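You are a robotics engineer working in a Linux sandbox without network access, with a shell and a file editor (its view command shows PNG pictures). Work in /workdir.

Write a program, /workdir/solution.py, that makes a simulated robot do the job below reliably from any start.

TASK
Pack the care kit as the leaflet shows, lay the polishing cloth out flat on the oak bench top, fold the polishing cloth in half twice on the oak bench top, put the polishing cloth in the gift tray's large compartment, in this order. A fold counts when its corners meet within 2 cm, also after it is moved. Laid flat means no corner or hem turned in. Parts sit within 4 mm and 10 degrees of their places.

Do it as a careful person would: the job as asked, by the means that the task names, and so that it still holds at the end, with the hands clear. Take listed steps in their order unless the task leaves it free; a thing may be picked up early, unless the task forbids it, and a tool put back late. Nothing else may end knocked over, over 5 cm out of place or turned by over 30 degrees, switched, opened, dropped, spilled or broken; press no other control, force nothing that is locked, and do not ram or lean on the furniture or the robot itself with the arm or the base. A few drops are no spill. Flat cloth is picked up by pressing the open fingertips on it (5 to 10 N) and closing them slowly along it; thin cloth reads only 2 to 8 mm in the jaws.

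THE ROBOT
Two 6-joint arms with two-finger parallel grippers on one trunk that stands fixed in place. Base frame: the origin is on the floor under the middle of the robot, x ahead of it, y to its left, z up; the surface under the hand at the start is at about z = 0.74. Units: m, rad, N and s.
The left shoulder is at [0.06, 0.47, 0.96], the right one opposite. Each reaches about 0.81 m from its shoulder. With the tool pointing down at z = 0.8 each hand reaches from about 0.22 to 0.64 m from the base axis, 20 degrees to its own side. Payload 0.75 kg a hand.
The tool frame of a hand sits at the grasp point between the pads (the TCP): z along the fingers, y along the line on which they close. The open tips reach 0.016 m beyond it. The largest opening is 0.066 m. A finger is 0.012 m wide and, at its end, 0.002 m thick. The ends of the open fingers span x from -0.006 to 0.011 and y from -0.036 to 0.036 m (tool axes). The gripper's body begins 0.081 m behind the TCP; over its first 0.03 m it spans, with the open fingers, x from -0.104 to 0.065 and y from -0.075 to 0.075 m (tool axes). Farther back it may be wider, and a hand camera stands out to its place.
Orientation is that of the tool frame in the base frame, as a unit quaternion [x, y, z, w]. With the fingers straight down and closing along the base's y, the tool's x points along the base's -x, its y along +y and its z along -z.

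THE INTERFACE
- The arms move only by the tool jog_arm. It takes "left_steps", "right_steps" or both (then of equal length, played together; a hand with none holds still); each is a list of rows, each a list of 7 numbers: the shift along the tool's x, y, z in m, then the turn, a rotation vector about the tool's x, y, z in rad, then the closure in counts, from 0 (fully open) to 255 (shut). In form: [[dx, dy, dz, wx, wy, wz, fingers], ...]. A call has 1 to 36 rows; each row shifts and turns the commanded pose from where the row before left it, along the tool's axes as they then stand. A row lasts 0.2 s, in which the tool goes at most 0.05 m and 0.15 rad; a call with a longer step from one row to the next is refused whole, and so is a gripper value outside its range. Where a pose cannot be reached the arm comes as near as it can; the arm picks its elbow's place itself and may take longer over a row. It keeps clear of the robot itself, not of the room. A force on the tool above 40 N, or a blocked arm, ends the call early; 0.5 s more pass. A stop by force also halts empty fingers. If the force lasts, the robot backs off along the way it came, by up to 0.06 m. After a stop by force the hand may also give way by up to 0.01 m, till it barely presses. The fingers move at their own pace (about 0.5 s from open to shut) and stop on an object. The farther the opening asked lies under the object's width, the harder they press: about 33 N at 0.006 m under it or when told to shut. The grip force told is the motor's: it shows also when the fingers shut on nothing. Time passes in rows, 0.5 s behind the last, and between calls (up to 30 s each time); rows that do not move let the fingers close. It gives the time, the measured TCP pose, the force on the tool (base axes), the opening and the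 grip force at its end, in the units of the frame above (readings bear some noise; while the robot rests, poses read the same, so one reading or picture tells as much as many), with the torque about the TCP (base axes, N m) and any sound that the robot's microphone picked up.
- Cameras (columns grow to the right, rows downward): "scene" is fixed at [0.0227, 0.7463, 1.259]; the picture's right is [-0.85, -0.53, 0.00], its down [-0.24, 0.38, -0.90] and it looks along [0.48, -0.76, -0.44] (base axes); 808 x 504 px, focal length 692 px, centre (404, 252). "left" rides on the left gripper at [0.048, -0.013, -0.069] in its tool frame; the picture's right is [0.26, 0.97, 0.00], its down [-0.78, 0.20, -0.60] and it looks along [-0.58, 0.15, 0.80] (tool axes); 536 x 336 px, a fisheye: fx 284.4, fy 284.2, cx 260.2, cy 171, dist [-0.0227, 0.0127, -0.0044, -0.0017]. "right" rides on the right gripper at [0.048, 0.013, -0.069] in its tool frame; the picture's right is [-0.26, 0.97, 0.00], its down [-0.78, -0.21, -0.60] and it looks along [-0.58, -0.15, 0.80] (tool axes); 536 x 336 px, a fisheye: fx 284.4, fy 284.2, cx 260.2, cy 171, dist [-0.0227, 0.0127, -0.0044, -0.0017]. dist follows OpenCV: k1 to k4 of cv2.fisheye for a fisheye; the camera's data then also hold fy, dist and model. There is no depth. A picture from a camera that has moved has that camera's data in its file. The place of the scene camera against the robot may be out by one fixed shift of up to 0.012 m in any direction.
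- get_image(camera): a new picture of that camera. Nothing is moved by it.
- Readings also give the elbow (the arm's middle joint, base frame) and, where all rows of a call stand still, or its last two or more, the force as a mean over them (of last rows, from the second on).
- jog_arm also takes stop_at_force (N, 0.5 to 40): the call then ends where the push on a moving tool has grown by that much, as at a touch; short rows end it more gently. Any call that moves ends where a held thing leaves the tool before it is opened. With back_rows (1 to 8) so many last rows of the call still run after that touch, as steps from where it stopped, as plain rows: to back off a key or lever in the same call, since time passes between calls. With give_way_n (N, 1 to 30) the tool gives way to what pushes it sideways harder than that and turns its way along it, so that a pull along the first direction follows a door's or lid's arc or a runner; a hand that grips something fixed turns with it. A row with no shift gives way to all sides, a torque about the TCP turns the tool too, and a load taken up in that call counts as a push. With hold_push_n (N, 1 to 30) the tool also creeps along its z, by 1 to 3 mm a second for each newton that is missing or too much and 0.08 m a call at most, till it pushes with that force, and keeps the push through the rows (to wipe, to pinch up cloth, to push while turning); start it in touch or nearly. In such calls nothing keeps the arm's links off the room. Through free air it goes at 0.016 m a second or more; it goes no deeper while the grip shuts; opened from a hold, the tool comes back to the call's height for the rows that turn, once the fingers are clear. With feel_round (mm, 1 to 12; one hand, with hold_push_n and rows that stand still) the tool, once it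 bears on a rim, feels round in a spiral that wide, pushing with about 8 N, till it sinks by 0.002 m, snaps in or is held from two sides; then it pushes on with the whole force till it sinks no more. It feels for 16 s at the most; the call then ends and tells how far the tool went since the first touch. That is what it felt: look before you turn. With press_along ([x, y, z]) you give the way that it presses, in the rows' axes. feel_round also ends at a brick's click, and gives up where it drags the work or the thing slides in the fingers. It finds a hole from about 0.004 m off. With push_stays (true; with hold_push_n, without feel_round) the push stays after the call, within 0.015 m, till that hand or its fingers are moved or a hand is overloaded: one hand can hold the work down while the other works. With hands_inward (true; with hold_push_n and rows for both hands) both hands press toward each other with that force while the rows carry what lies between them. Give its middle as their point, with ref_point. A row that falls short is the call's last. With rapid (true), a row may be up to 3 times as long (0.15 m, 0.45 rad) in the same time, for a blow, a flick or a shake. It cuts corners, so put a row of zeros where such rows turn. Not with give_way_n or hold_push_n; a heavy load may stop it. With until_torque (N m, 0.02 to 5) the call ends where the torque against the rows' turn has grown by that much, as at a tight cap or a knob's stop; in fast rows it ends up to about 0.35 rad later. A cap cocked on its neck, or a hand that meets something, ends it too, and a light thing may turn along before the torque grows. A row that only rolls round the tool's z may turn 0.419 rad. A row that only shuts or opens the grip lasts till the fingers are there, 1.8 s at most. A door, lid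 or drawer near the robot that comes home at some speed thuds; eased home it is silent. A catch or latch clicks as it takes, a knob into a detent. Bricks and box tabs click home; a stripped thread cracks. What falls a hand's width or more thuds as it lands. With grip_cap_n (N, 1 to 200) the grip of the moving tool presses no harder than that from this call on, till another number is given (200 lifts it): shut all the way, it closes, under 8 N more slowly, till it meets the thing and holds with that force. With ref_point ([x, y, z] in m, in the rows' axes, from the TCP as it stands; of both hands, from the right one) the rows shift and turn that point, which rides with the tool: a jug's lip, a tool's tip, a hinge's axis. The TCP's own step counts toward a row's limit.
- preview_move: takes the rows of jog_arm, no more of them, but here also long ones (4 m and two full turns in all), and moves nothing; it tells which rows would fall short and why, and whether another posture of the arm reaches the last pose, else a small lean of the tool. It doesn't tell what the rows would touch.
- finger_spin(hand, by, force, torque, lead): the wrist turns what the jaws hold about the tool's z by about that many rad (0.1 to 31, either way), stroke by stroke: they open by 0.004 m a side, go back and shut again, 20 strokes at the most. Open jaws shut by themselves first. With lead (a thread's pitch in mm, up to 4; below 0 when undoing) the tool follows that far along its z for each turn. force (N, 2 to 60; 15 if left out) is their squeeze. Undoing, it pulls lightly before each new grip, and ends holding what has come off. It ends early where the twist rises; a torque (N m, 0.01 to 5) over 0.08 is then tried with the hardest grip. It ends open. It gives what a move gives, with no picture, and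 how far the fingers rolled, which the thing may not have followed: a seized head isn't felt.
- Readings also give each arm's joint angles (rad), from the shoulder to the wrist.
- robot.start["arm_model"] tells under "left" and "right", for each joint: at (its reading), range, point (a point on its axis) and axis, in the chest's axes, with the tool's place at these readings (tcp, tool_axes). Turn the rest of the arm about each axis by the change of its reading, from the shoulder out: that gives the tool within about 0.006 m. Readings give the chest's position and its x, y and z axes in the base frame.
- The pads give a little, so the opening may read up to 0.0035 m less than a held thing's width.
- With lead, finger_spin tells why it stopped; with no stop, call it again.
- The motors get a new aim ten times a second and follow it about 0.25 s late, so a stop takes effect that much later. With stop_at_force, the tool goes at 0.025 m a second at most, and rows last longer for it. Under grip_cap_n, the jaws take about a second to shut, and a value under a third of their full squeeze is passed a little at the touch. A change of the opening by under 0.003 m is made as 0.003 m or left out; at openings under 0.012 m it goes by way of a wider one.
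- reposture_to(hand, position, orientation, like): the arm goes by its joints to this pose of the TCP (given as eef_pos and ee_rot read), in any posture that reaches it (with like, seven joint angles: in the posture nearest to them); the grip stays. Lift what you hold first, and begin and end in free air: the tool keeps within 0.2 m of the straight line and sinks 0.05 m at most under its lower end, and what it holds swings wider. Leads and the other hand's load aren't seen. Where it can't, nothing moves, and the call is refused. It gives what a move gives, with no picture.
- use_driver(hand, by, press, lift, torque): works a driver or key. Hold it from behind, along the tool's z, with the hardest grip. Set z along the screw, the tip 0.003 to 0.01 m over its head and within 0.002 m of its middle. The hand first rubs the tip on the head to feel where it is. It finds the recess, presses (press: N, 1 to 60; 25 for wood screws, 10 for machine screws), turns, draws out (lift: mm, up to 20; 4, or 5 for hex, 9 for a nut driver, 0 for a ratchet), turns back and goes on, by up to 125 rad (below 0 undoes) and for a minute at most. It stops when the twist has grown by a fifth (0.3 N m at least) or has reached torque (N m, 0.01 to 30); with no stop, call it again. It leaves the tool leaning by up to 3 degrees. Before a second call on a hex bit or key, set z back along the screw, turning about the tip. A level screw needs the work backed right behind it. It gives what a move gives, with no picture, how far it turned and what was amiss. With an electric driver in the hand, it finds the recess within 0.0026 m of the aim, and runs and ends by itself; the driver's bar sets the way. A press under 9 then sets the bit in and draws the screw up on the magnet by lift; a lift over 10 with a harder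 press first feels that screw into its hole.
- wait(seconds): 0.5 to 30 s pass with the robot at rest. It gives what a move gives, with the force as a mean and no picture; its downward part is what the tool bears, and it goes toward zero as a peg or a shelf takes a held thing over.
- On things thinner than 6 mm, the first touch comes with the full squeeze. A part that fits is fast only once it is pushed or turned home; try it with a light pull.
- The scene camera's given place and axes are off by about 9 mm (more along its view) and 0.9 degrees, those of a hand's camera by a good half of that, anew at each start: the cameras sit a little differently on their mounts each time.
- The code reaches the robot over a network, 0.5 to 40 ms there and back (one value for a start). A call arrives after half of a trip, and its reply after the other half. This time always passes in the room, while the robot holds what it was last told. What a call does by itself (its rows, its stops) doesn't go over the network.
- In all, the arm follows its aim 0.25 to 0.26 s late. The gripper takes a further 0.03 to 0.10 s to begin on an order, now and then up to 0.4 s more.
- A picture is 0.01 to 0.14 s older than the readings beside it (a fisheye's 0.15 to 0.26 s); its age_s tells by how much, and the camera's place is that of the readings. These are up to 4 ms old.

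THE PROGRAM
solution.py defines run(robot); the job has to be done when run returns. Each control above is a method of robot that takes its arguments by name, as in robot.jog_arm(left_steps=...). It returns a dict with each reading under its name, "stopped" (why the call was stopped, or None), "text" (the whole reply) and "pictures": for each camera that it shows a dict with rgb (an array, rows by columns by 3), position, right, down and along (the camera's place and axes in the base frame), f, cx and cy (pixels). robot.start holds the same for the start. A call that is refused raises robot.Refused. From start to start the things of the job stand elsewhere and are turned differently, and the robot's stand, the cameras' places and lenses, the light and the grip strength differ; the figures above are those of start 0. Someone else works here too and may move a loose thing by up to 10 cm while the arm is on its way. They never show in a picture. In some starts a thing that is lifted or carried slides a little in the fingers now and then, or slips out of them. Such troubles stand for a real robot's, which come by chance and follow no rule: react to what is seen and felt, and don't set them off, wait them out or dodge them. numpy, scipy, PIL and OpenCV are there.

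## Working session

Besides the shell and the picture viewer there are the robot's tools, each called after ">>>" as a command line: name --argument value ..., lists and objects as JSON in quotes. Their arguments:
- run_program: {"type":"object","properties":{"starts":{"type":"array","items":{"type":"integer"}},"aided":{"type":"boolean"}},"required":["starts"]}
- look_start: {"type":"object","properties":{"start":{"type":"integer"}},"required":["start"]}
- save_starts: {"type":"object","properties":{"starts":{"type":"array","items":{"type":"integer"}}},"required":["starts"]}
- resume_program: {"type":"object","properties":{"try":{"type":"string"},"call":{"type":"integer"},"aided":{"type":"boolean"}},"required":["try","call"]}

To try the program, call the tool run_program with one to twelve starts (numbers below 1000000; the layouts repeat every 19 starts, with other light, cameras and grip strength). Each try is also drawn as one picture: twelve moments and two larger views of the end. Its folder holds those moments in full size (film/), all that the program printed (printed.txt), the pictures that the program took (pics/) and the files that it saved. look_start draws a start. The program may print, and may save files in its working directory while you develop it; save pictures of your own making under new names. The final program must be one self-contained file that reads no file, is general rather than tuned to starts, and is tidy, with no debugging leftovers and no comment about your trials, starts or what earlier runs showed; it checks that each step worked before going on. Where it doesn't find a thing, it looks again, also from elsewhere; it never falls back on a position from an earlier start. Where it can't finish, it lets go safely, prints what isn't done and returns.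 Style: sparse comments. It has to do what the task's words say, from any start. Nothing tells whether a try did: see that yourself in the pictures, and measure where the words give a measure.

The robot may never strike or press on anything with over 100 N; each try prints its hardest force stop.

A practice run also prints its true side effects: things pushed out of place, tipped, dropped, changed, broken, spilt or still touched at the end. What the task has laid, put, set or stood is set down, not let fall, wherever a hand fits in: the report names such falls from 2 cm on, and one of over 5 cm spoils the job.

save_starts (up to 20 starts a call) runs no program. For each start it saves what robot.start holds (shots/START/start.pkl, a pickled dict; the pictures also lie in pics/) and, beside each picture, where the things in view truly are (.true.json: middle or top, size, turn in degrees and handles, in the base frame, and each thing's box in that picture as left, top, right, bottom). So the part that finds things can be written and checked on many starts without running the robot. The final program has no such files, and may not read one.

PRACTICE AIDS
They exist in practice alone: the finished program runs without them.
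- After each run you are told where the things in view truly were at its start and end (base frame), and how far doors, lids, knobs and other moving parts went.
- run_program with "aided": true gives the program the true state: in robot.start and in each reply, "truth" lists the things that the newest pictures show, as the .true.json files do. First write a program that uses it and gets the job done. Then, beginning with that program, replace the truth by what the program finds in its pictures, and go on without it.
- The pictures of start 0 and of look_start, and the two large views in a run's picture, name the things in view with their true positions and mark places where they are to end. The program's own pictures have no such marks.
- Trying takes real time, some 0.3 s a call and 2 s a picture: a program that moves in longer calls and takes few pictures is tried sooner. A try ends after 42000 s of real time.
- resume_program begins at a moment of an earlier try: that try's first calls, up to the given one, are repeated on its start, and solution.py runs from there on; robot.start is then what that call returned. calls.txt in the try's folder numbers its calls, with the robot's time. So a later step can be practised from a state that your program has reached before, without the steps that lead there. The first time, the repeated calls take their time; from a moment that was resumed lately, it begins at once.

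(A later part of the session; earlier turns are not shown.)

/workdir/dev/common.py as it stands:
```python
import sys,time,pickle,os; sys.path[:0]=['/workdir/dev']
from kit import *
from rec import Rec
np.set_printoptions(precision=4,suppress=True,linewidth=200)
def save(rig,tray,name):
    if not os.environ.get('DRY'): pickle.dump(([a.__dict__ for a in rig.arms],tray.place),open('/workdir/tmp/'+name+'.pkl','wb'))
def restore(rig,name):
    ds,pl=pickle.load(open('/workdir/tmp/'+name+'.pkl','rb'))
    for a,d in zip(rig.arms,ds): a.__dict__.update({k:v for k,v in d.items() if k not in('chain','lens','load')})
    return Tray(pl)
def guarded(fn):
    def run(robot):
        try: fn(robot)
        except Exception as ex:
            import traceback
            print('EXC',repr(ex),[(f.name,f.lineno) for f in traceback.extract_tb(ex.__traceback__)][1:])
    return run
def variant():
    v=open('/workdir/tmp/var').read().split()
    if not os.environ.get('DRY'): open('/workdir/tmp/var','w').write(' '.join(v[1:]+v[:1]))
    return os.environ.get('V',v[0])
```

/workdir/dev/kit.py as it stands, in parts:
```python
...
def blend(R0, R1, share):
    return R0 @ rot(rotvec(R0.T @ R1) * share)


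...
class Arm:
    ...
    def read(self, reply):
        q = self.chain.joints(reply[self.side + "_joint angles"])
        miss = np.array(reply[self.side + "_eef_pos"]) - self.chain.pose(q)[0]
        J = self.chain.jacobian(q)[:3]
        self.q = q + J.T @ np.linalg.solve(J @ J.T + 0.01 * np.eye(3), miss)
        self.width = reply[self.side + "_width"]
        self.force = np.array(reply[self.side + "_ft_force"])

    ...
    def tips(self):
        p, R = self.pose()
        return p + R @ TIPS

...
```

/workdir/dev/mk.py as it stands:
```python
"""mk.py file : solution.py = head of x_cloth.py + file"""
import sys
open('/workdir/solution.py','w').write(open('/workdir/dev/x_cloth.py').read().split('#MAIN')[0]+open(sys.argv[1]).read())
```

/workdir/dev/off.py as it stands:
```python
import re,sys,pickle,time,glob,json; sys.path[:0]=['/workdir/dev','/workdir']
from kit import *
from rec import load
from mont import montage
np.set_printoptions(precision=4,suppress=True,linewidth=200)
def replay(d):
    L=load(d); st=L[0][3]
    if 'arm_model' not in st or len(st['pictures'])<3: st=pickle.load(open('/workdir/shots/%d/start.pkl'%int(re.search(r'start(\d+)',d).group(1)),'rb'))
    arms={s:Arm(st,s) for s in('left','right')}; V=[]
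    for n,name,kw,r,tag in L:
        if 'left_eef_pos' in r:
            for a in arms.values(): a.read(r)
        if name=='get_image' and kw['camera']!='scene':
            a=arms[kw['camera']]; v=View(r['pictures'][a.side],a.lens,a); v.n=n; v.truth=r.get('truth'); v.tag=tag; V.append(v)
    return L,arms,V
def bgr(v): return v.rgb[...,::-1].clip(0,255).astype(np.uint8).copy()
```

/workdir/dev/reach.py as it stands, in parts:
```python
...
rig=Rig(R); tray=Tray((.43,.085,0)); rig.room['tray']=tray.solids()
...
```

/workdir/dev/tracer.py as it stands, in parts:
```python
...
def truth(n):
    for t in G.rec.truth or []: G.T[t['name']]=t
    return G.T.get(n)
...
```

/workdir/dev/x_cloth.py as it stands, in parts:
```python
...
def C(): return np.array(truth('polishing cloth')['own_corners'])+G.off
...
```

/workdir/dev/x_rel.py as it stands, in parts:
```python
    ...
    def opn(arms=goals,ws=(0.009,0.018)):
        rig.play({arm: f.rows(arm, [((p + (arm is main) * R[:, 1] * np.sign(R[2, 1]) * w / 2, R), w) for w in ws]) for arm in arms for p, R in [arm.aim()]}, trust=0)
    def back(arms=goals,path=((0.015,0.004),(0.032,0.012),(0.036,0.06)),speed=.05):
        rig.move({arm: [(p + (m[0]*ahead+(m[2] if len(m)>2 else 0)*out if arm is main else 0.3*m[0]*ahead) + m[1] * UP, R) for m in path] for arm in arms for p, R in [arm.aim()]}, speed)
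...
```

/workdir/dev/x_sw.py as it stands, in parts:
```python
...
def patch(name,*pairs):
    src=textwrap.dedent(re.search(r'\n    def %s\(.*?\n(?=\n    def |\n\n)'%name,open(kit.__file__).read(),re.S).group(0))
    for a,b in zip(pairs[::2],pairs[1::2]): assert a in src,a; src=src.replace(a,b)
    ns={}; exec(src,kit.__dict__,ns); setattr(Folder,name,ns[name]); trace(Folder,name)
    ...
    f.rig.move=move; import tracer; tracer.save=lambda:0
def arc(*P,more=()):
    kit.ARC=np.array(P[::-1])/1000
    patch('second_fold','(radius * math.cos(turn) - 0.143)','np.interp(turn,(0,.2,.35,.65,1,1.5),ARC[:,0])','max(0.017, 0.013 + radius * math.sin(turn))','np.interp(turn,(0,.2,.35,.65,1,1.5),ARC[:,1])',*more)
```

```bash
cd /workdir/dev; cat ../src/l_folder.py ../src/n_job.py
```

```text
class Hands:
    """The ways in which the hands take hold of cloth."""

    def __init__(self, rig):
        self.rig = rig

    def stances(self, arm, places, yaws, opening, give=0.0, floor=0.0, twist=0.0):
        """Orientations, the best first, with which both fingertips can stand on the bench at the places."""
        options = [(0.5 * k + 1.5 * abs(turn) + abs(lean), yaw + turn, lean) for k, yaw in enumerate(yaws)
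                   for turn in np.arange(-give, give + 0.01, 0.2) for lean in np.arange(-0.6, 0.91, 0.1)]
        for _, yaw, lean in sorted(options):
            R = downward(yaw, lean)
            poses = [tip_pose(place, floor + height, R @ rz(-k * twist)) for k, place in enumerate(places)
                     for height in (0.0, 0.03, 0.065)]
            joints = [arm.solve(*pose, 0.008) for pose in poses]
            if all(q is not None and q[4] > 0.12 for q in joints) and all(
                    self.rig.hand_gap(pose, opening, touch=("bench",)) > 0.007 for pose in poses):
                yield R

    def stance(self, *args, **options):
        for found in self.stances(*args, **options):
            return found
        raise Trouble("the hand has no room at the cloth")

    def side_by_side(self, holds, opening):
        """Brings both hands over their places, as upright as leaves room between them."""
        def options(arm):
            place, yaw = holds[arm]
            return [(R[2, 2], R, [arm.solve(*tip_pose(place, h, R)) for h in (0, 0.065)])
                    for R in self.stances(arm, [place], [yaw], opening)]
        first, second = holds
        for a, b in sorted(itertools.product(options(first), options(second)), key=lambda pair: pair[0][0] + pair[1][0]):
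            if all(self.rig.apart(first, p, q) > 0.016 for p, q in itertools.product(a[2], b[2])):
                facing = {first: a[1], second: b[1]}
                self.rig.park(second)
                for arm, R in facing.items():
                    self.hover(arm, holds[arm][0], R, 0.05, alone=False)
                return facing
        raise Trouble("the hands have no room side by side")

    def hover(self, arm, place, R, opening=OPEN, floor=0.0, alone=True):
        self.rig.go(arm, arm.solve(*tip_pose(place, floor + 0.065, R)), opening, alone=alone, still=1)

    def touch(self, arm, place, R, opening, floor=0.0):
        self.rig.move({arm: [tip_pose(place, floor + h, R) for h in (0.05, 0.016)]}, 0.08, opening=opening, trust=1)
        self.rig.move({arm: [tip_pose(place, floor + 0.003, R)]}, 0.04, trust=0)

    def recheck(self, arm, outline):
        if not outline.refresh(self.rig.look(arm)):
            raise Trouble("the cloth has moved")

    @staticmethod
    def rows(arm, steps):
        rows = [arm.row(q, opening) for pose, opening in steps for q in [arm.solve(*pose)] if q is not None]
        if not rows:
            raise Trouble("a pose is out of reach")
        return rows

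    def press(self, arm, steps, force):
        """Runs steps of pose and opening while the fingertips bear on the bench."""
        self.rig.push(arm, self.rows(arm, steps), force)

    def gather(self, arm, drift=0 * UP):
        """Shuts the fingers along the bench, the one toward `drift` staying put."""
        (p, R), opening = arm.aim(), arm.opening
        widths = [opening] * 2 + list(np.linspace(opening, 0, 2 + round(opening / 0.0055))) + [0, 0]
        self.press(arm, [((p + drift * (opening - width) / 2, R), width) for width in widths], 5)
        arm.opening = 0.0

    def pinch(self, arm, drift=0 * UP):
        """Gathers cloth between the fingers and tries the hold with a short lift."""
        self.gather(arm, drift)
        with contextlib.suppress(Stopped):
            self.lift(arm, rise=0.018, still=2)
            return self.holds(arm)
        return False

    @staticmethod
    def holds(arm):
        return arm.opening == 0 and 0.0009 < arm.width < 0.025

    def let_go(self, *arms, opening=0.04, rise=0.07):
        self.rig.grip(arms, opening, 3)
        self.lift(*arms, rise=rise)

    def lift(self, *arms, rise=0.07, **options):
        poses = {arm: (arm.aim()[0] + rise * UP, arm.aim()[1]) for arm in arms}
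        self.rig.move({arm: [(p, arm.leaning(p, R, 0.004))] for arm, (p, R) in poses.items()}, 0.12, **options)

    @staticmethod
    def over(arm, place, height, R):
        return tip_pose(place, height, arm.leaning(at(place, BENCH_Z + TIP + height), R))

    def smooth(self, arm, outline, corner):
        """Brushes out over a corner that stands up or is turned in, and presses it down."""
        way = unit(corner - outline.centre)
        start, end = corner - np.clip(0.035 + 2 * outline.misses(corner), 0.06, 0.11) * way, corner - 0.014 * way
        R = self.stance(arm, [start, end], [bearing(way) + k * math.pi / 2 for k in (0, 2, 1, 3)], 0.012, 0.4)
        self.hover(arm, start, R, 0.012)
        self.rig.move({arm: [tip_pose(start, 0.018, R)]}, 0.08, trust=1)
        self.rig.move({arm: [tip_pose(start + t * (end - start), h, R) for t, h in ((0.1, 0.007), (1, 0.005))]}, 0.05, trust=0)
        self.press(arm, [(tip_pose(end, 0.002, R), 0.012)] * 4, 2)
        self.lift(arm)

    def drag(self, arm, start, end, twist):
        """Slides the cloth with the fingertips pressed on it."""
        yaw = bearing(start - arm.chain.shoulder) - twist / 2
        R = self.stance(arm, [start, end], [yaw, yaw + math.pi / 2, yaw - math.pi / 2], 0.012, 0.4, twist=twist)
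        self.hover(arm, start, R, 0.012)
        self.touch(arm, start, R, 0.012)
        shares = np.r_[0, np.linspace(0, 1, int(norm(end - start) / 0.012) + 3), 1]
        self.press(arm, [(tip_pose(start + t * (end - start), 0.003, R @ rz(-t * twist)), 0.012) for t in shares], 2)
        self.lift(arm)


class Spreader(Hands):
    """Takes the cloth from its basket and lays it out flat beside the tray."""
    AHEAD, PATIENCE = heading(0), 1200

    def __init__(self, rig, tray, bench, basket, side):
        super().__init__(rig)
        self.tray, self.basket, self.side, self.out = tray, basket, side, heading(side * math.pi / 2)
        self.main = rig.left if side > 0 else rig.right
        self.helper, self.wall, self.front = rig.other(self.main), side * bench.sides[side], bench.front
        self.origin = (max(bench.front, 0.24) + 0.008) * self.AHEAD + (tray.footprint() @ self.out[:2]).max() * self.out
        self.home = self.last_seen = self.spot(0.141, 0.168)
        self.tail, self.deadline = -self.AHEAD, rig.clock + self.PATIENCE

    def spot(self, ahead, aside):
        """A place, measured from where the tray's side meets the bench's front edge."""
        return self.origin + ahead * self.AHEAD + aside * self.out

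    def axes(self, outline):
        ahead = heading(outline.yaw())
        return ahead, np.cross(UP, ahead) * self.side

    def views(self, place, distance=0.4, ways=((0.0, 0.1),)):
        """Pictures of a place, slanted in those of the given ways that the arm can manage."""
        arm, ray, views = self.main, unit([-0.42, 0.05 * self.side, 0.9]), []
        for toward, slant in ways:
            with contextlib.suppress(Trouble):
                q = viewpoint(self.rig, arm, at(place, BENCH_Z), distance, toward, slant, 0.4 * (toward - self.side), ray)
                self.rig.go(arm, q, OPEN, still=1)
                views.append(self.rig.look(arm))
        return views or sweep(self.rig, 0.32)

    def floor(self, place):
        """The height of what the cloth lies on at a place."""
        return (Tray.FLOOR - BENCH_Z) * (self.tray.compartment_gap(place) > 0)

    def see(self, distance=0.4):
        self.rig.park(self.helper)
        ways, z = ((1.3, 0.45), (0, -0.1), (-1.3, 0.45)), BENCH_Z + 0.002 + self.floor(self.last_seen)
        views = self.views(self.last_seen, distance, ways)
        outline = Outline(views, z)
        if outline.share < 0.04:
            outline = Outline(sweep(self.rig, 0.32), z)
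            if outline.share >= 0.04:
                views = self.views(outline.centre, distance, ways)
                outline = Outline(views, z)
        for _ in range(3):
            if len(outline.hidden) > 10:
                views += self.views(outline.hidden[len(outline.hidden) // 2], distance)
                outline = Outline(views, z)
        if outline.share < 0.04:
            raise Trouble("the cloth is nowhere to be seen")
        self.last_seen = outline.centre
        return outline

    def see_basket(self):
        near, facing = self.basket.place, self.basket.yaw
        basket = Basket.find(self.views(near, 0.4, ((1.0, 0.45), (-0.5, 0.2))), near, facing)
        if basket is None:
            views = sweep(self.rig, 0.38)
            for ahead, aside in itertools.product((0.2, 0.42), (0.2, 0.42)):
                basket = basket or Basket.find(views, self.spot(ahead, aside), facing)
        if basket is None:
            raise Trouble("the basket is nowhere to be seen")
        self.basket, self.rig.room["basket"] = basket, basket.solids()
        return basket

    def move_basket(self, goal):
        """Slides the basket by its near wall; turns it where there is room."""
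        def hold(place, yaw):
            return self.over(arm, place - Basket.RIM.mean() * heading(yaw), 0.035, downward(yaw - self.side * math.pi / 2))
        arm = self.main
        for _ in range(5):
            basket = self.see_basket()
            if norm(basket.place - goal.place) < 0.015 and abs(basket.yaw - goal.yaw) < 0.12:
                return
            p, R = hold(basket.place, basket.yaw)
            self.rig.go(arm, arm.solve(p - 0.06 * R[:, 2], R), 0.03)
            self.rig.move({arm: [(p, R)]}, 0.08)
            self.rig.grip([arm], 0.0, 4)
            if self.holds(arm):
                path = []
                for t in np.linspace(0, 1, 7)[1:]:
                    step = Basket(basket.place + t * (goal.place - basket.place), basket.yaw + t * (goal.yaw - basket.yaw))
                    excess = (step.footprint() @ self.out[:2]).max() + 0.012 - self.wall
                    path.append(hold(step.place - (t < 1) * max(0.0, excess) * self.out, step.yaw))
                with contextlib.suppress(Stopped):
                    self.rig.move({arm: path}, 0.08)
                yaw = bearing(-arm.pose()[1][:, 0]) + self.side * math.pi / 2
                self.basket = Basket(at(arm.tips(), 0) + Basket.RIM.mean() * heading(yaw), yaw)
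                self.rig.room["basket"] = self.basket.solids()
            self.rig.grip([arm], 0.024, 3)
            self.lift(arm, rise=0.06)
        raise Trouble("the basket cannot be moved")

    def draw_out(self):
        """Pinches the cloth at the basket's wall and draws it over that wall, so that two corners trail behind."""
        arm, leave = self.main, -self.out
        self.move_basket(Basket(self.spot(0.19, 0.49), 0.0))
        middle, R = self.basket.place - 0.02 * self.AHEAD, downward(bearing(leave), 0.4)
        # The hand backs off as it comes down, or it would stub the corner that hangs below it.
        path = ((0.06, 0, 0.13, 0.4), (0.135, 0, 0.14, 0.4), (0.24, 0, 0.11, 0.5), (0.405, -0.01, 0.1, 0.65), (0.405, -0.005, 0.08, 0.65),
                (0.385, 0.015, 0.06, 0.65), (0.36, 0.035, 0.035, 0.6))
        for depth in (0.06, 0.05, 0.04):
            self.hover(arm, middle + depth * leave, R, 0.04, 0.03)
            self.touch(arm, middle + depth * leave, R, 0.04, 0.007)
            if self.pinch(arm):
                self.last_seen, self.tail = middle + 0.3 * leave, -2 * leave
                self.rig.move({arm: [self.over(arm, middle + far * leave + ahead * self.AHEAD, height, downward(bearing(leave), lean))
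                                     for far, ahead, height, lean in path]}, 0.1)
                self.let_go(arm, rise=0.09)
                return self.see_basket()
            self.let_go(arm)
        raise Trouble("the cloth cannot be pinched in the basket")

    def turn(self, outline, to, by):
        """Slides and turns the cloth under the open fingertips."""
        arm, yaw = self.main, bearing(outline.centre - self.main.chain.shoulder) - by / 2
        self.hover(arm, outline.centre, downward(yaw))
        self.touch(arm, outline.centre, downward(yaw), OPEN)
        count = int(max(abs(by) / 0.09, norm(to - outline.centre) / 0.012)) + 3
        self.press(arm, [(tip_pose(outline.centre + t * (to - outline.centre), 0.003, downward(yaw + t * by)), OPEN)
                         for t in np.r_[0, np.linspace(0, 1, count), 1]], 3)
        self.lift(arm)
        self.last_seen, self.tail = to, rz(0.8 * by) @ self.tail

    def take_middle(self, place):
        """Pinches the cloth with both fingers on it, at a place or as near to it as there is room."""
        arm, yaw, floor = self.main, -self.side * math.pi / 2, self.floor(place)
        for step, way in itertools.product((0.0, 0.015, 0.03), np.arange(4) * math.pi / 2):
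            for R in self.stances(arm, [place + step * heading(way)], [yaw, 0.0], 0.04, 0.8, floor):
                self.hover(arm, place + step * heading(way), R, 0.04, 0.03)
                self.touch(arm, place + step * heading(way), R, 0.04, floor + 0.002)
                if self.pinch(arm):
                    return
                raise Trouble("the cloth cannot be pinched")
        raise Trouble("the hand has no room at the cloth")

    def make_way(self, poses):
        """Moves the helping hand, with its hold on the cloth, as little as leaves the other one room for some poses."""
        arm, rig, joints = self.helper, self.rig, [self.main.solve(*pose) for pose in poses]

        def clear(q):
            return min(rig.apart(arm, q, other) for other in joints) > 0.02 and norm(arm.pose(q)[0] - poses[0][0]) > 0.11
        if clear(arm.goal):
            return
        options = itertools.product(np.arange(0, 0.15, 0.02), (0.03, 0.05, 0.07, 0.1), (0.4, 0.7, 1.0))
        for aside, height, lean in sorted(options, key=lambda o: math.hypot(o[0], o[1]) + 0.02 * o[2]):
            R = rot(np.cross(self.out, UP) * lean) @ arm.upright()
            path = [(arm.aim()[0] + 0.025 * UP, arm.aim()[1]), self.over(arm, arm.tips() - aside * self.out, height, R)]
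            track = arm.track([(p, arm.leaning(p, R, 0.004)) for p, R in path], pieces=6)
            if track and clear(track[-1]) and all(q[4] > 0.1 and rig.arm_gap(arm, q) > 0.015 for q in track[5:]):
                return rig.follow({arm: track}, 0.1)
        raise Trouble("the hands have no room side by side")

    def take_hem(self, arm, outline, place, inward, yaw, least=0.022, alone=True):
        """Pinches a hem with one finger on the cloth and one beside it; `place()` finds the spot in the outline."""
        def middle():
            return outline.hem(place(), -inward) + (bite - 0.007) / 2 * inward
        for bite in least + np.array([0, 0.002, 0.003, 0.005, 0.009, 0.014]):
            opening, aim = bite + 0.007, middle()
            R = rot(np.cross(inward, UP) * 0.03) @ self.stance(arm, [aim], [yaw], opening, 0.2)
            if not alone:
                self.make_way([tip_pose(aim, height, R) for height in (0.0, 0.03, 0.065)])
            self.hover(arm, aim, R, 0.05, alone=alone)
            if not outline.refresh(self.rig.look(arm)) and alone:
                raise Trouble("the cloth has moved")
            if norm(middle() - aim) < 0.025:
                self.touch(arm, middle(), R, opening)
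                if self.pinch(arm, inward):
                    return
                self.let_go(arm, opening=0.02, rise=0.03)
        raise Trouble("the cloth's hem cannot be pinched")

    def trail(self):
        """Lets the cloth hang from one hand and draws it out along the bench, away from the robot."""
        arm, start, end = self.main, self.spot(0.04, 0.12), self.spot(0.34, 0.22)
        here, R = arm.tips(), downward(bearing(end - start) - self.side * math.pi / 2)
        self.rig.move({arm: [self.over(arm, here, 0.2, arm.aim()[1]), self.over(arm, here, 0.42, arm.upright())]}, 0.18)
        self.rig.follow({arm: [arm.solve(*self.over(arm, start, 0.4, R))]}, 0.15, still=3)
        self.rig.move({arm: [self.over(arm, start + (end - start) * share, height, R)
                             for share, height in ((0, 0.28), (0.75, 0.06), (1, 0.035), (1, 0.012))]}, 0.15)
        self.let_go(arm)
        self.last_seen, self.tail = end + 0.14 * unit(start - end), unit(start - end)

    def lay(self, width):
        """Lets the cloth hang between both hands and draws it onto the bench toward the robot."""
        a, b = (at(arm.tips(), 0) for arm in (self.helper, self.main))
        reach = max(x for x in np.arange(0, 0.33, 0.005) if norm(self.spot(x, 0.07) - at(self.helper.chain.shoulder, 0)) < 0.745)
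        far, near = self.spot(reach, 0.07 + width / 2), self.spot(max(0.24 - self.origin[0], reach - 0.3), 0.09 + width / 2)
        turn, up, down = wrap(bearing(self.out) - bearing(b - a)), {}, {}
        for arm, sign in ((self.helper, -1), (self.main, 1)):
            def pose(place, height, share=1.0, lean=0.0):
                spin = np.clip(turn, arm.goal[5] - 2.4, arm.goal[5] + 2.4)
                R = rot(np.cross(UP, sign * unit(b - a)) * 0.2) @ arm.upright()
                return self.over(arm, place, height, ry(lean) @ rz(share * spin) @ blend(arm.aim()[1], R, min(1.0, 2 * share)))
            up[arm] = []
            for t in np.linspace(0, 1, 6):
                half = sign * (t * width + (1 - t) * max(norm(b - a), 0.16)) / 2 * heading(bearing(b - a) + t * turn)
                middle = a + unit(b - a) * max(norm(b - a), 0.16) / 2
                up[arm].append(pose((1 - t) * middle + t * (far - 0.1 * self.AHEAD) + half, min(0.32, 0.1 + 0.7 * t), t))
            up[arm].append(pose(far + half, 0.3))
            down[arm] = [pose(far + (near - far) * share + half, height, 1, 0.2 * lean) for share, height, lean in
                         ((0, 0.255, 0), (0.36, 0.15, 0), (0.72, 0.05, 0.7), (1, 0.03, 1), (1, 0.01, 1))]
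        self.rig.move(up, 0.15, still=3)
        self.rig.move(down, 0.15)
        # The fingers leave toward the robot, which wipes out the hem that was rolled up between them.
        self.rig.grip(down, 0.014, 2)
        self.rig.move({arm: [(p - 0.022 * self.AHEAD + rise * UP, R) for rise in (0, 0.07)] for arm in down for p, R in [arm.aim()]}, 0.06)
        self.last_seen, self.tail = near + 0.12 * self.AHEAD, -self.AHEAD
        outline = self.see()
        self.tow(outline, outline.centre + (self.spot(0.36, 0) - outline.extreme(self.AHEAD)) @ self.AHEAD * self.AHEAD, -outline.yaw())

    def tow(self, outline, to, by=0.0):
        """Slides the cloth's middle to a place, pulling where the cloth swings round by about the angle wanted."""
        way, length = unit(to - outline.centre), norm(to - outline.centre)
        arms = outline.inside(0.035) - outline.centre
        arms = arms[arms @ way > 0.45 * (arms @ way).max()]
        radii, before = np.linalg.norm(arms, axis=1), np.arctan2(np.cross(way, arms)[:, 2], arms @ way)
        turns = 2 * np.arctan(np.tan(before / 2) * np.exp(-length * radii / (radii ** 2 + 0.013 * outline.share))) - before
        best = np.argmin(np.abs(turns - by) - 1.5 * arms @ way)
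        self.drag(self.main, outline.centre + arms[best], to + rz(turns[best]) @ arms[best], turns[best])
        self.last_seen, self.tail = to, rz(turns[best]) @ self.tail

    def clear_place(self, outline, to, by=0.0):
        """The nearest place for the cloth's middle that keeps it on the bench and off the tray when turned."""
        points = to + np.vstack([(outline.points - outline.centre) @ rz(t * by).T for t in (0.5, 0.75, 1)]) - self.origin
        return to + max(0.0, 0.002 - (points @ self.AHEAD).min()) * self.AHEAD + max(0.0, 0.02 - (points @ self.out).min()) * self.out

    def unroll(self, outline):
        """Draws the cloth away from where it falls short, which rolls out what is tucked under it."""
        ahead, aside = outline.shortfall()[1] @ np.column_stack([self.AHEAD, self.out])
        legs = [self.spot(0.185 - 0.04 * np.sign(ahead), 0.41), self.home + 0.008 * self.AHEAD]
        if aside > 0:
            legs = [self.spot(0.185 + 0.03 * np.sign(ahead), 0.41), self.spot(0.195 - 0.03 * np.sign(ahead), 0.19)]
        self.tow(outline, legs[0], -outline.yaw())
        outline = self.see()
        self.tow(outline, self.clear_place(outline, legs[1], -outline.yaw()), -outline.yaw())

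    def pluck(self, outline, way, inset):
        """Lifts the far hem beside a corner whose tip is tucked under, so that the tip springs out."""
        arm, ahead = self.main, self.axes(outline)[0]
        corner = outline.corner(ahead, way)
        self.take_hem(arm, outline, lambda: corner - inset * way, -ahead, bearing(ahead) + self.side * math.pi / 2)
        for pose in [self.over(arm, arm.tips(), height, arm.aim()[1]) for height in (0.06, 0.012)]:
            self.rig.move({arm: [pose]}, 0.1, still=2)
        self.let_go(arm, opening=0.025)
        self.smooth(arm, outline, corner)

    def grips(self, outline):
        """The two corners, the helping hand's first, that most likely end one hem; None if there are no such."""
        def chance(pair):
            return pair[0].chance(self.tail) * pair[1].chance(self.tail) * (1 + outline.is_hem(*pair))
        pair = max((p for p in itertools.combinations(outline.corners, 2)
                    if 0.06 < norm(p[0].place - p[1].place) < 0.295 and chance(p) > 0.3), key=chance, default=None)
        return pair[::-1] if pair and np.cross(pair[0].spoke, pair[1].spoke)[2] * self.side > 0 else pair

    def bring(self, outline, corner, by):
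        """Turns the cloth by about an angle, and slides a corner of it toward where the helping hand reaches."""
        def goal(turn):
            return self.clear_place(outline, near - rz(turn) @ corner.spoke, turn)
        near, there = self.spot(0.05, 0.06), self.spot(0.19, 0.4 if (outline.centre - self.origin) @ self.out < 0.3 else 0.19)
        if outline.share > 0.62 and abs(by) > 0.35:
            self.tow(outline, self.clear_place(outline, there, np.clip(by, -0.7, 0.7)), by)
        else:
            turn = min(by + np.linspace(-0.35, 0.35, 15), key=lambda t: norm(goal(t) + rz(t) @ corner.spoke - near) + 0.03 * abs(t - by))
            self.turn(outline, goal(turn), 1.1 * turn)

    def open_out(self, outline):
        """Hangs the cloth from the best hold that its outline offers, and lays it down again."""
        for k in range(8):
            pair = self.grips(outline)
            if pair is None:
                break
            first, second = pair
            self.tail = 2 * unit(first.spoke + second.spoke)
            ahead, aside = (first.place - self.origin) @ np.column_stack([self.AHEAD, self.out])
            by = wrap(bearing(self.out + 0.25 * self.AHEAD) - bearing(second.place - first.place))
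            if 0.005 < ahead < 0.11 + 0.01 * k and 0.015 < aside < 0.085 + 0.01 * k and abs(by) < 0.45:
                return self.lay(self.take_pair(outline, first, second))
            self.bring(outline, first, by)
            outline = self.see()
        place, inward = outline.straight_edge(sorted(outline.corners, key=lambda c: -c.chance(self.tail))[:2])
        self.take_hem(self.main, outline, lambda: place, inward, wrap(2 * bearing(inward) + math.pi) / 2, least=0.031)
        return self.trail()

    def take_pair(self, outline, first, second):
        """Takes a hem at both its corners; gives how far apart the hands may go."""
        width = np.clip(norm(second.place - first.place) + 0.015, 0.23, 0.268) if outline.is_hem(first, second) else 0.268
        for arm, corner, other in ((self.helper, first, second), (self.main, second, first)):
            toward, inset = unit(other.place - corner.place), 0.022 if corner.angle > 1.25 else 0.028
            along = unit(max(corner.legs, key=lambda leg: leg @ toward) + 0.4 * toward)
            inward = np.cross(along, UP) * np.sign(np.cross(along, UP) @ sum(corner.legs))
            place = functools.partial(outline.beside, corner, inset * along)
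            self.take_hem(arm, outline, place, inward, bearing(along), alone=arm is self.helper)
            width -= inset
        return width

    def spread(self, in_reach, shake_out):
        """Works the cloth until it lies flat, squarely in front of both hands."""
        parked, unrolled, smoothed, failures = Basket(self.spot(0.47, 0.45), 0.0), 0.0, 0, 2 * shake_out
        insets = [0.044, 0.055, 0.049]
        while self.rig.clock < self.deadline:
            outline = self.see()
            ahead, out = self.axes(outline)
            try:
                tucked = [way for way in (-out, out) if outline.share > 0.88 and outline.blunt(ahead, way)]
                if outline.covers(self.basket.place) or outline.overlap(self.basket) > 0.5:
                    self.draw_out()
                elif failures % 3 == 2 or max(outline.overlap(self.basket), outline.overlap(self.tray)) > 0.02:
                    self.take_middle((outline.extreme(heading(failures)) + outline.centre) / 2)
                    self.trail()
                elif norm(self.basket.place - parked.place) > 0.05:
                    self.move_basket(parked)
                elif (outline.extreme(-self.AHEAD) - self.origin) @ self.AHEAD < -0.009:
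                    self.tow(outline, self.clear_place(outline, self.home) + 0.015 * self.AHEAD)
                elif tucked and insets:
                    self.pluck(outline, tucked[0], insets.pop())
                elif outline.share > 0.88 and outline.curled() and smoothed < 2 - outline.flat():
                    smoothed += 1
                    for corner in outline.curled():
                        self.smooth(self.main, outline, corner)
                elif outline.flat():
                    if norm(self.home - outline.centre) < 0.02 and in_reach(outline):
                        return outline
                    if abs(outline.yaw()) > 0.1 + 2.5 * norm(self.home - outline.centre):
                        self.unroll(outline)
                    else:
                        self.tow(outline, self.home + 0.006 * unit(self.home - outline.centre), -outline.yaw() - 0.03 * self.side)
                elif outline.share > max(0.65, unrolled + 0.02):
                    unrolled, smoothed = outline.share, min(smoothed, 1)
                    self.unroll(outline)
                else:
                    unrolled, smoothed = 0.0, 0
                    self.open_out(outline)
                failures = 0
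            except Trouble:
                failures += 1
                self.recover()
        raise Trouble("the cloth does not lie flat")

    def recover(self):
        """Sets down whatever of the cloth the hands hold and raises them."""
        for arm in (self.helper, self.main):
            with contextlib.suppress(Trouble):
                holders = [a for a in self.rig.arms if self.holds(a)]
                if holders == [arm] and arm.tips()[2] > BENCH_Z + 0.025:
                    self.rig.park(self.rig.other(arm))
                    if arm is self.main:
                        self.trail()
                    else:
                        heights = (max(0.06, arm.tips()[2] - BENCH_Z - 0.05), 0.012)
                        self.rig.move({arm: [self.over(arm, self.spot(0.13, 0.09), h, arm.upright()) for h in heights]}, 0.12)
            with contextlib.suppress(Trouble):
                if arm.opening == 0 or arm.tips()[2] < BENCH_Z + 0.05:
                    self.let_go(arm, opening=0.03)


class Job:
    """The steps of the task."""

    def __init__(self, rig):
        self.rig, self.folder = rig, None
        self.tray, views = survey(rig)
        self.bench = Bench(views, self.tray)
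        rig.room.update(self.bench.solids)
        self.basket = self.find_basket(views)
        rig.room["basket"] = self.basket.solids()
        self.side = 1 if self.basket.place[1] > self.tray.place[1] else -1
        self.packer = Packer(rig, self.tray, self.bench, rig.right if self.side > 0 else rig.left)
        self.packer.review(views)

    def find_basket(self, views):
        for ahead in (0.38, 0.32, 0.35):
            cloth = Outline(views[-12:], BENCH_Z + 0.02)
            basket = Basket.find(views, cloth.centre) if cloth.share >= 0.04 else None
            if basket:
                return basket
            views = sweep(self.rig, ahead)
        raise Trouble("the basket with the cloth was not found")

    def fold(self):
        self.folder = Folder(self.rig, self.tray, self.bench, self.basket, self.side)
        self.folder.finish()

    def tidy(self):
        self.folder.move_basket(self.basket)

    def clear_hands(self):
            self.packer.free_hand()
            if self.folder:
                self.folder.recover()
        for arm in self.rig.arms:
            with contextlib.suppress(Trouble):
                self.rig.park(arm)


def run(robot):
    try:
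        job = Job(Rig(robot))
    except Exception as error:
        print("Nothing is done:", error)
        return
    for name, step in (("packing the care kit", job.packer.pack), ("folding the cloth and putting it in the tray", job.fold),
                       ("putting the basket back", job.tidy), ("the last check of the care kit", job.packer.pack)):
        try:
            step()
        except Exception as error:
            print(f"Not done: {name} ({error})")
        job.clear_hands()
```

```bash
cd /workdir/dev; cat x_rel.py; cat sw.sh rel.sh; cat ../tmp/v; sed -n '1,200p' x_cloth.py | grep -n "def variant" -A8; grep -n "def variant" -A8 common.py; sed -n '216,226p' ../runs/187_start222/calls.txt | cut -c1-200; for r in 175 176; do ls -d ../runs/${r}_*; done
```

```text
def c3(f):
    f.rig.look(f.main); c=np.array(truth('polishing cloth')['own_corners'])+G.off-[0,0,.74]
    log('REL tips',mm(f.main.tips()-[0,0,.74]-c[0]),'c0',mm(c[0]),'c3',mm(c[3]-c[0]),'c2',mm(c[2]-c[0]),'c1',mm(c[1]-c[0]),'max',mm(max(norm(a-b) for a in c for b in c)))
@guarded
def run(robot):
    V=variant(); d='%s_start%d'%(V[0],start_no()); T=open('/workdir/runs/%s/log.txt'%d).read().split('\n')
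    N=[int(l.split()[0]) for l,m in zip(T,T[1:]) if ' release [' in l and 'second_fold@' in m][0]
    n=max(k for k in (int(re.search(r'state(\d+)',p).group(1)) for p in glob.glob('/workdir/runs/%s/state*.pkl'%d)) if k<N)
    f=resume(robot,d,n,N)['f']; f=getattr(f,'folder',f); G.ctx['f']=f; G.ctx.pop('after',None); rig,main,helper=f.rig,f.main,f.helper; Rig.play=_play
    cache='/workdir/tmp/prev_%s.pkl'%d
    if not os.path.exists(cache):
        from rec import load
        pickle.dump([x[3] for x in load('/workdir/runs/'+d) if x[1]=='jog_arm' and x[0]<N][-2],open(cache,'wb'))
    prev=pickle.load(open(cache,'rb'))
    for a in rig.arms:
        a.lead=np.clip(10*(a.q-a.chain.joints(prev[a.side+'_joint angles'])),-a.LAG,a.LAG); a.command=a.chain.pose(a.q+a.lead)
    ahead,out,goals=heading(0),f.out,[helper,main]
    def opn(arms=goals,ws=(0.009,0.018)):
        rig.play({arm: f.rows(arm, [((p + (arm is main) * R[:, 1] * np.sign(R[2, 1]) * w / 2, R), w) for w in ws]) for arm in arms for p, R in [arm.aim()]}, trust=0)
    def back(arms=goals,path=((0.015,0.004),(0.032,0.012),(0.036,0.06)),speed=.05):
        rig.move({arm: [(p + (m[0]*ahead+(m[2] if len(m)>2 else 0)*out if arm is main else 0.3*m[0]*ahead) + m[1] * UP, R) for m in path] for arm in arms for p, R in [arm.aim()]}, speed)
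    f.last_seen,f.tail=at(main.tips(),0)-.05*ahead-.04*out,unit(ahead+out); C=lambda:c3(f)
    C()
    for st in V[1:]: exec(st,dict(globals(),**locals()))
    C(); f.pat(f.see(.25)); C()
for r in "$@"; do for d in /workdir/runs/${r}_*; do echo $(basename $d) $(grep -h "LEN\|EXC\| PAT " $d/log.txt | cut -c11-200); done; done
for r in "$@"; do grep -h -E "REL (start|grip|m0|m2|m4|lift)| V | IN |EXC" /workdir/runs/${r}_*/log.txt | sed 's/, /,/g' | awk '/REL/{printf "%s %s ",$5,($4=="grip"?$7:""); next} / IN /{print "=>",$5,$6; next} {$1="";$2=""; printf "%s ",$0}'; done
[('174', "arc((-145,113),(-113,80),(-80,55),(-48,42),(-30,34),(-23,17),more=('[arm.aim()]}, 0.05)', '[arm.aim()]}, 0.01)'))"), ('174', "arc((-145,113),(-113,80),(-80,55),(-48,42),(-30,34),(-23,17),more=('((0.015, 0.004), (0.032, 0.012), (0.036, 0.06))', '((0.008, 0.012), (0.02, 0.035), (0.03, 0.07))'))"), ('174', "arc((-145,113),(-113,80),(-80,55),(-48,42),(-30,34),(-23,17),more=('[arm.aim()]}, 0.05)', '[arm.aim()]}, 0.2)', '((0.015, 0.004), (0.032, 0.012), (0.036, 0.06))', '((0.03, 0.008), (0.05, 0.016), (0.054, 0.06))'))")]60:def variant():
61-    n=int(open('/workdir/tmp/n').read()); open('/workdir/tmp/n','w').write(str(n+1)); return eval(open('/workdir/tmp/v').read())[n]
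62-#MAIN
63-@guarded
64-def run(robot):
65-    setup(robot).finish()
18:def variant():
19-    v=open('/workdir/tmp/var').read().split()
20-    if not os.environ.get('DRY'): open('/workdir/tmp/var','w').write(' '.join(v[1:]+v[:1]))
21-    return os.environ.get('V',v[0])
216 428.4 s get_image
217 431.0 s jog_arm
218 431.0 s get_image
219 433.0 s jog_arm
220 433.1 s get_image
221 434.6 s jog_arm
222 442.3 s jog_arm
223 444.1 s jog_arm
224 449.3 s jog_arm
225 452.1 s jog_arm
226 452.1 s get_image
../runs/175_start151
../runs/176_start151
```

```bash
cd /workdir/dev; cat > ../tmp/v <<'EOF'
[('187',"opn();C()","back(path=((.008,.002),),speed=.01);C()","back(path=((.007,.002),),speed=.01);C()","back(path=((.009,.004),),speed=.01);C()","back(path=((.008,.004),),speed=.01);C()","back(path=((.001,.012),),speed=.01);C()","back(path=((.003,.036),),speed=.02)"),
('187',"opn()","back(path=((.015,.004,.012),(.032,.012,0),(.036,.06)),speed=.02)"),
('187',"opn()","back(path=[(.0035*k,.0011*k,.005*(-1)**k) for k in range(1,12)]+[(.04,.06)],speed=.05)"),
]
EOF
echo 0 > ../tmp/n; python3 mk.py x_rel.py
```

```text
(no output)
```

>>> resume_program --try "187_start222" --call 220 --aided true

```text
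start 222: the program ran to its end; ended at 469 s after 28 calls; force stops 0; side effects: care basket was pushed out of place; picture: runs/188_start222/film.png
truly, at the start (base frame, m): silver dip jar middle [0.489, 0.235, 0.772], turned 81.0 degrees; gem wash bottle middle [0.398, 0.267, 0.786], turned -148.0 degrees; rouge stick middle [0.336, 0.341, 0.75], turned 180.0 degrees; polish stick middle [0.285, 0.35, 0.75], turned 6.0 degrees; buffing block middle [0.326, 0.265, 0.771], turned -90.0 degrees; polishing cloth middle [0.705, -0.418, 0.759], its own corners [[0.786, -0.319, 0.781], [0.607, -0.347, 0.745], [0.616, -0.507, 0.745], [0.795, -0.469, 0.747]], 40% lying open; oak bench top top [0.645, 0.085, 0.74], turned -90.0 degrees; gift tray's large compartment top [0.396, 0.085, 0.745], turned -90.0 degrees; care goods board middle [0.44, 0.265, 0.744], turned -90.0 degrees; gift tray middle [0.43, 0.085, 0.753], turned -90.0 degrees
truly, at the end (base frame, m): silver dip jar middle [0.489, 0.235, 0.772], turned 81.0 degrees; gem wash bottle middle [0.398, 0.267, 0.786], turned -148.0 degrees; rouge stick middle [0.336, 0.341, 0.75], turned 180.0 degrees; polish stick middle [0.285, 0.35, 0.75], turned 6.0 degrees; buffing block middle [0.326, 0.265, 0.771], turned -90.0 degrees; polishing cloth middle [0.388, -0.141, 0.746], its own corners [[0.421, -0.228, 0.741], [0.441, -0.218, 0.743], [0.444, -0.217, 0.741], [0.422, -0.222, 0.743]], 26% lying open; oak bench top top [0.645, 0.085, 0.74], turned -90.0 degrees; gift tray's large compartment top [0.396, 0.085, 0.745], turned -90.0 degrees; gift tray middle [0.43, 0.085, 0.753], turned -90.0 degrees; care goods board middle [0.44, 0.265, 0.744], turned -90.0 degrees; small basket middle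 [0.722, -0.477, 0.77], turned -90.0 degrees
```

```bash
cd /workdir/dev; grep -h "REL\|EXC" ../runs/188_*/log.txt | cut -c1-200; cat up.py; ls ../runs/188_*/pics | head -20
```

```text
 221    0  REL tips [-14, 36, 17] c0 [421, -227, 1] c3 [1, 5, 2] c2 [-2, 8, 25] c1 [-1, 10, 31] max 33
 223  435  REL tips [-22, 32, 19] c0 [422, -227, 1] c3 [1, 7, 8] c2 [3, 18, 33] c1 [1, 18, 37] max 41
 225  436  REL tips [-15, 33, 23] c0 [422, -227, 1] c3 [1, 7, 8] c2 [10, 20, 39] c1 [8, 21, 43] max 49
 227  438  REL tips [-7, 34, 26] c0 [422, -227, 1] c3 [1, 7, 8] c2 [14, 19, 34] c1 [12, 20, 37] max 44
 229  439  REL tips [3, 35, 30] c0 [422, -227, 1] c3 [1, 7, 8] c2 [17, 18, 30] c1 [14, 18, 33] max 40
 231  441  REL tips [11, 36, 34] c0 [422, -227, 1] c3 [1, 7, 8] c2 [19, 18, 27] c1 [16, 17, 28] max 38
 233  443  REL tips [12, 34, 44] c0 [422, -227, 1] c3 [1, 6, 6] c2 [22, 15, 0] c1 [18, 13, 3] max 27
 235  446  REL tips [13, 32, 80] c0 [422, -227, 1] c3 [1, 6, 4] c2 [22, 13, 0] c1 [19, 12, 2] max 26
 248  469  REL tips [9, 14, 68] c0 [421, -228, 1] c3 [1, 6, 2] c2 [23, 11, 0] c1 [20, 10, 2] max 25
"""up.py cols scale RUN_start nums : montage of an unaided run's pictures"""
from off import *
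import glob
ims=[];lab=[]
for spec in sys.argv[3:]:
    d,ns=spec.split(':')
    for n in ns.split(','):
        f=glob.glob('/workdir/runs/%s/pics/%03d_*.png'%(d.replace('_','_start'),int(n)))[0]
        ims.append((255*(cv2.resize(cv2.imread(f),(536,336))/255)**.75).astype(np.uint8)); lab.append(d[-4:]+':'+n)
montage(ims,'/workdir/tmp/m.png',int(sys.argv[1]),float(sys.argv[2]),lab)
259_right.json
259_right.png
260_right.json
260_right.png
262_right.json
262_right.png
264_right.json
264_right.png
266_right.json
266_right.png
268_right.json
268_right.png
270_right.json
270_right.png
272_right.json
272_right.png
274_right.json
274_right.png
277_right.json
277_right.png
```

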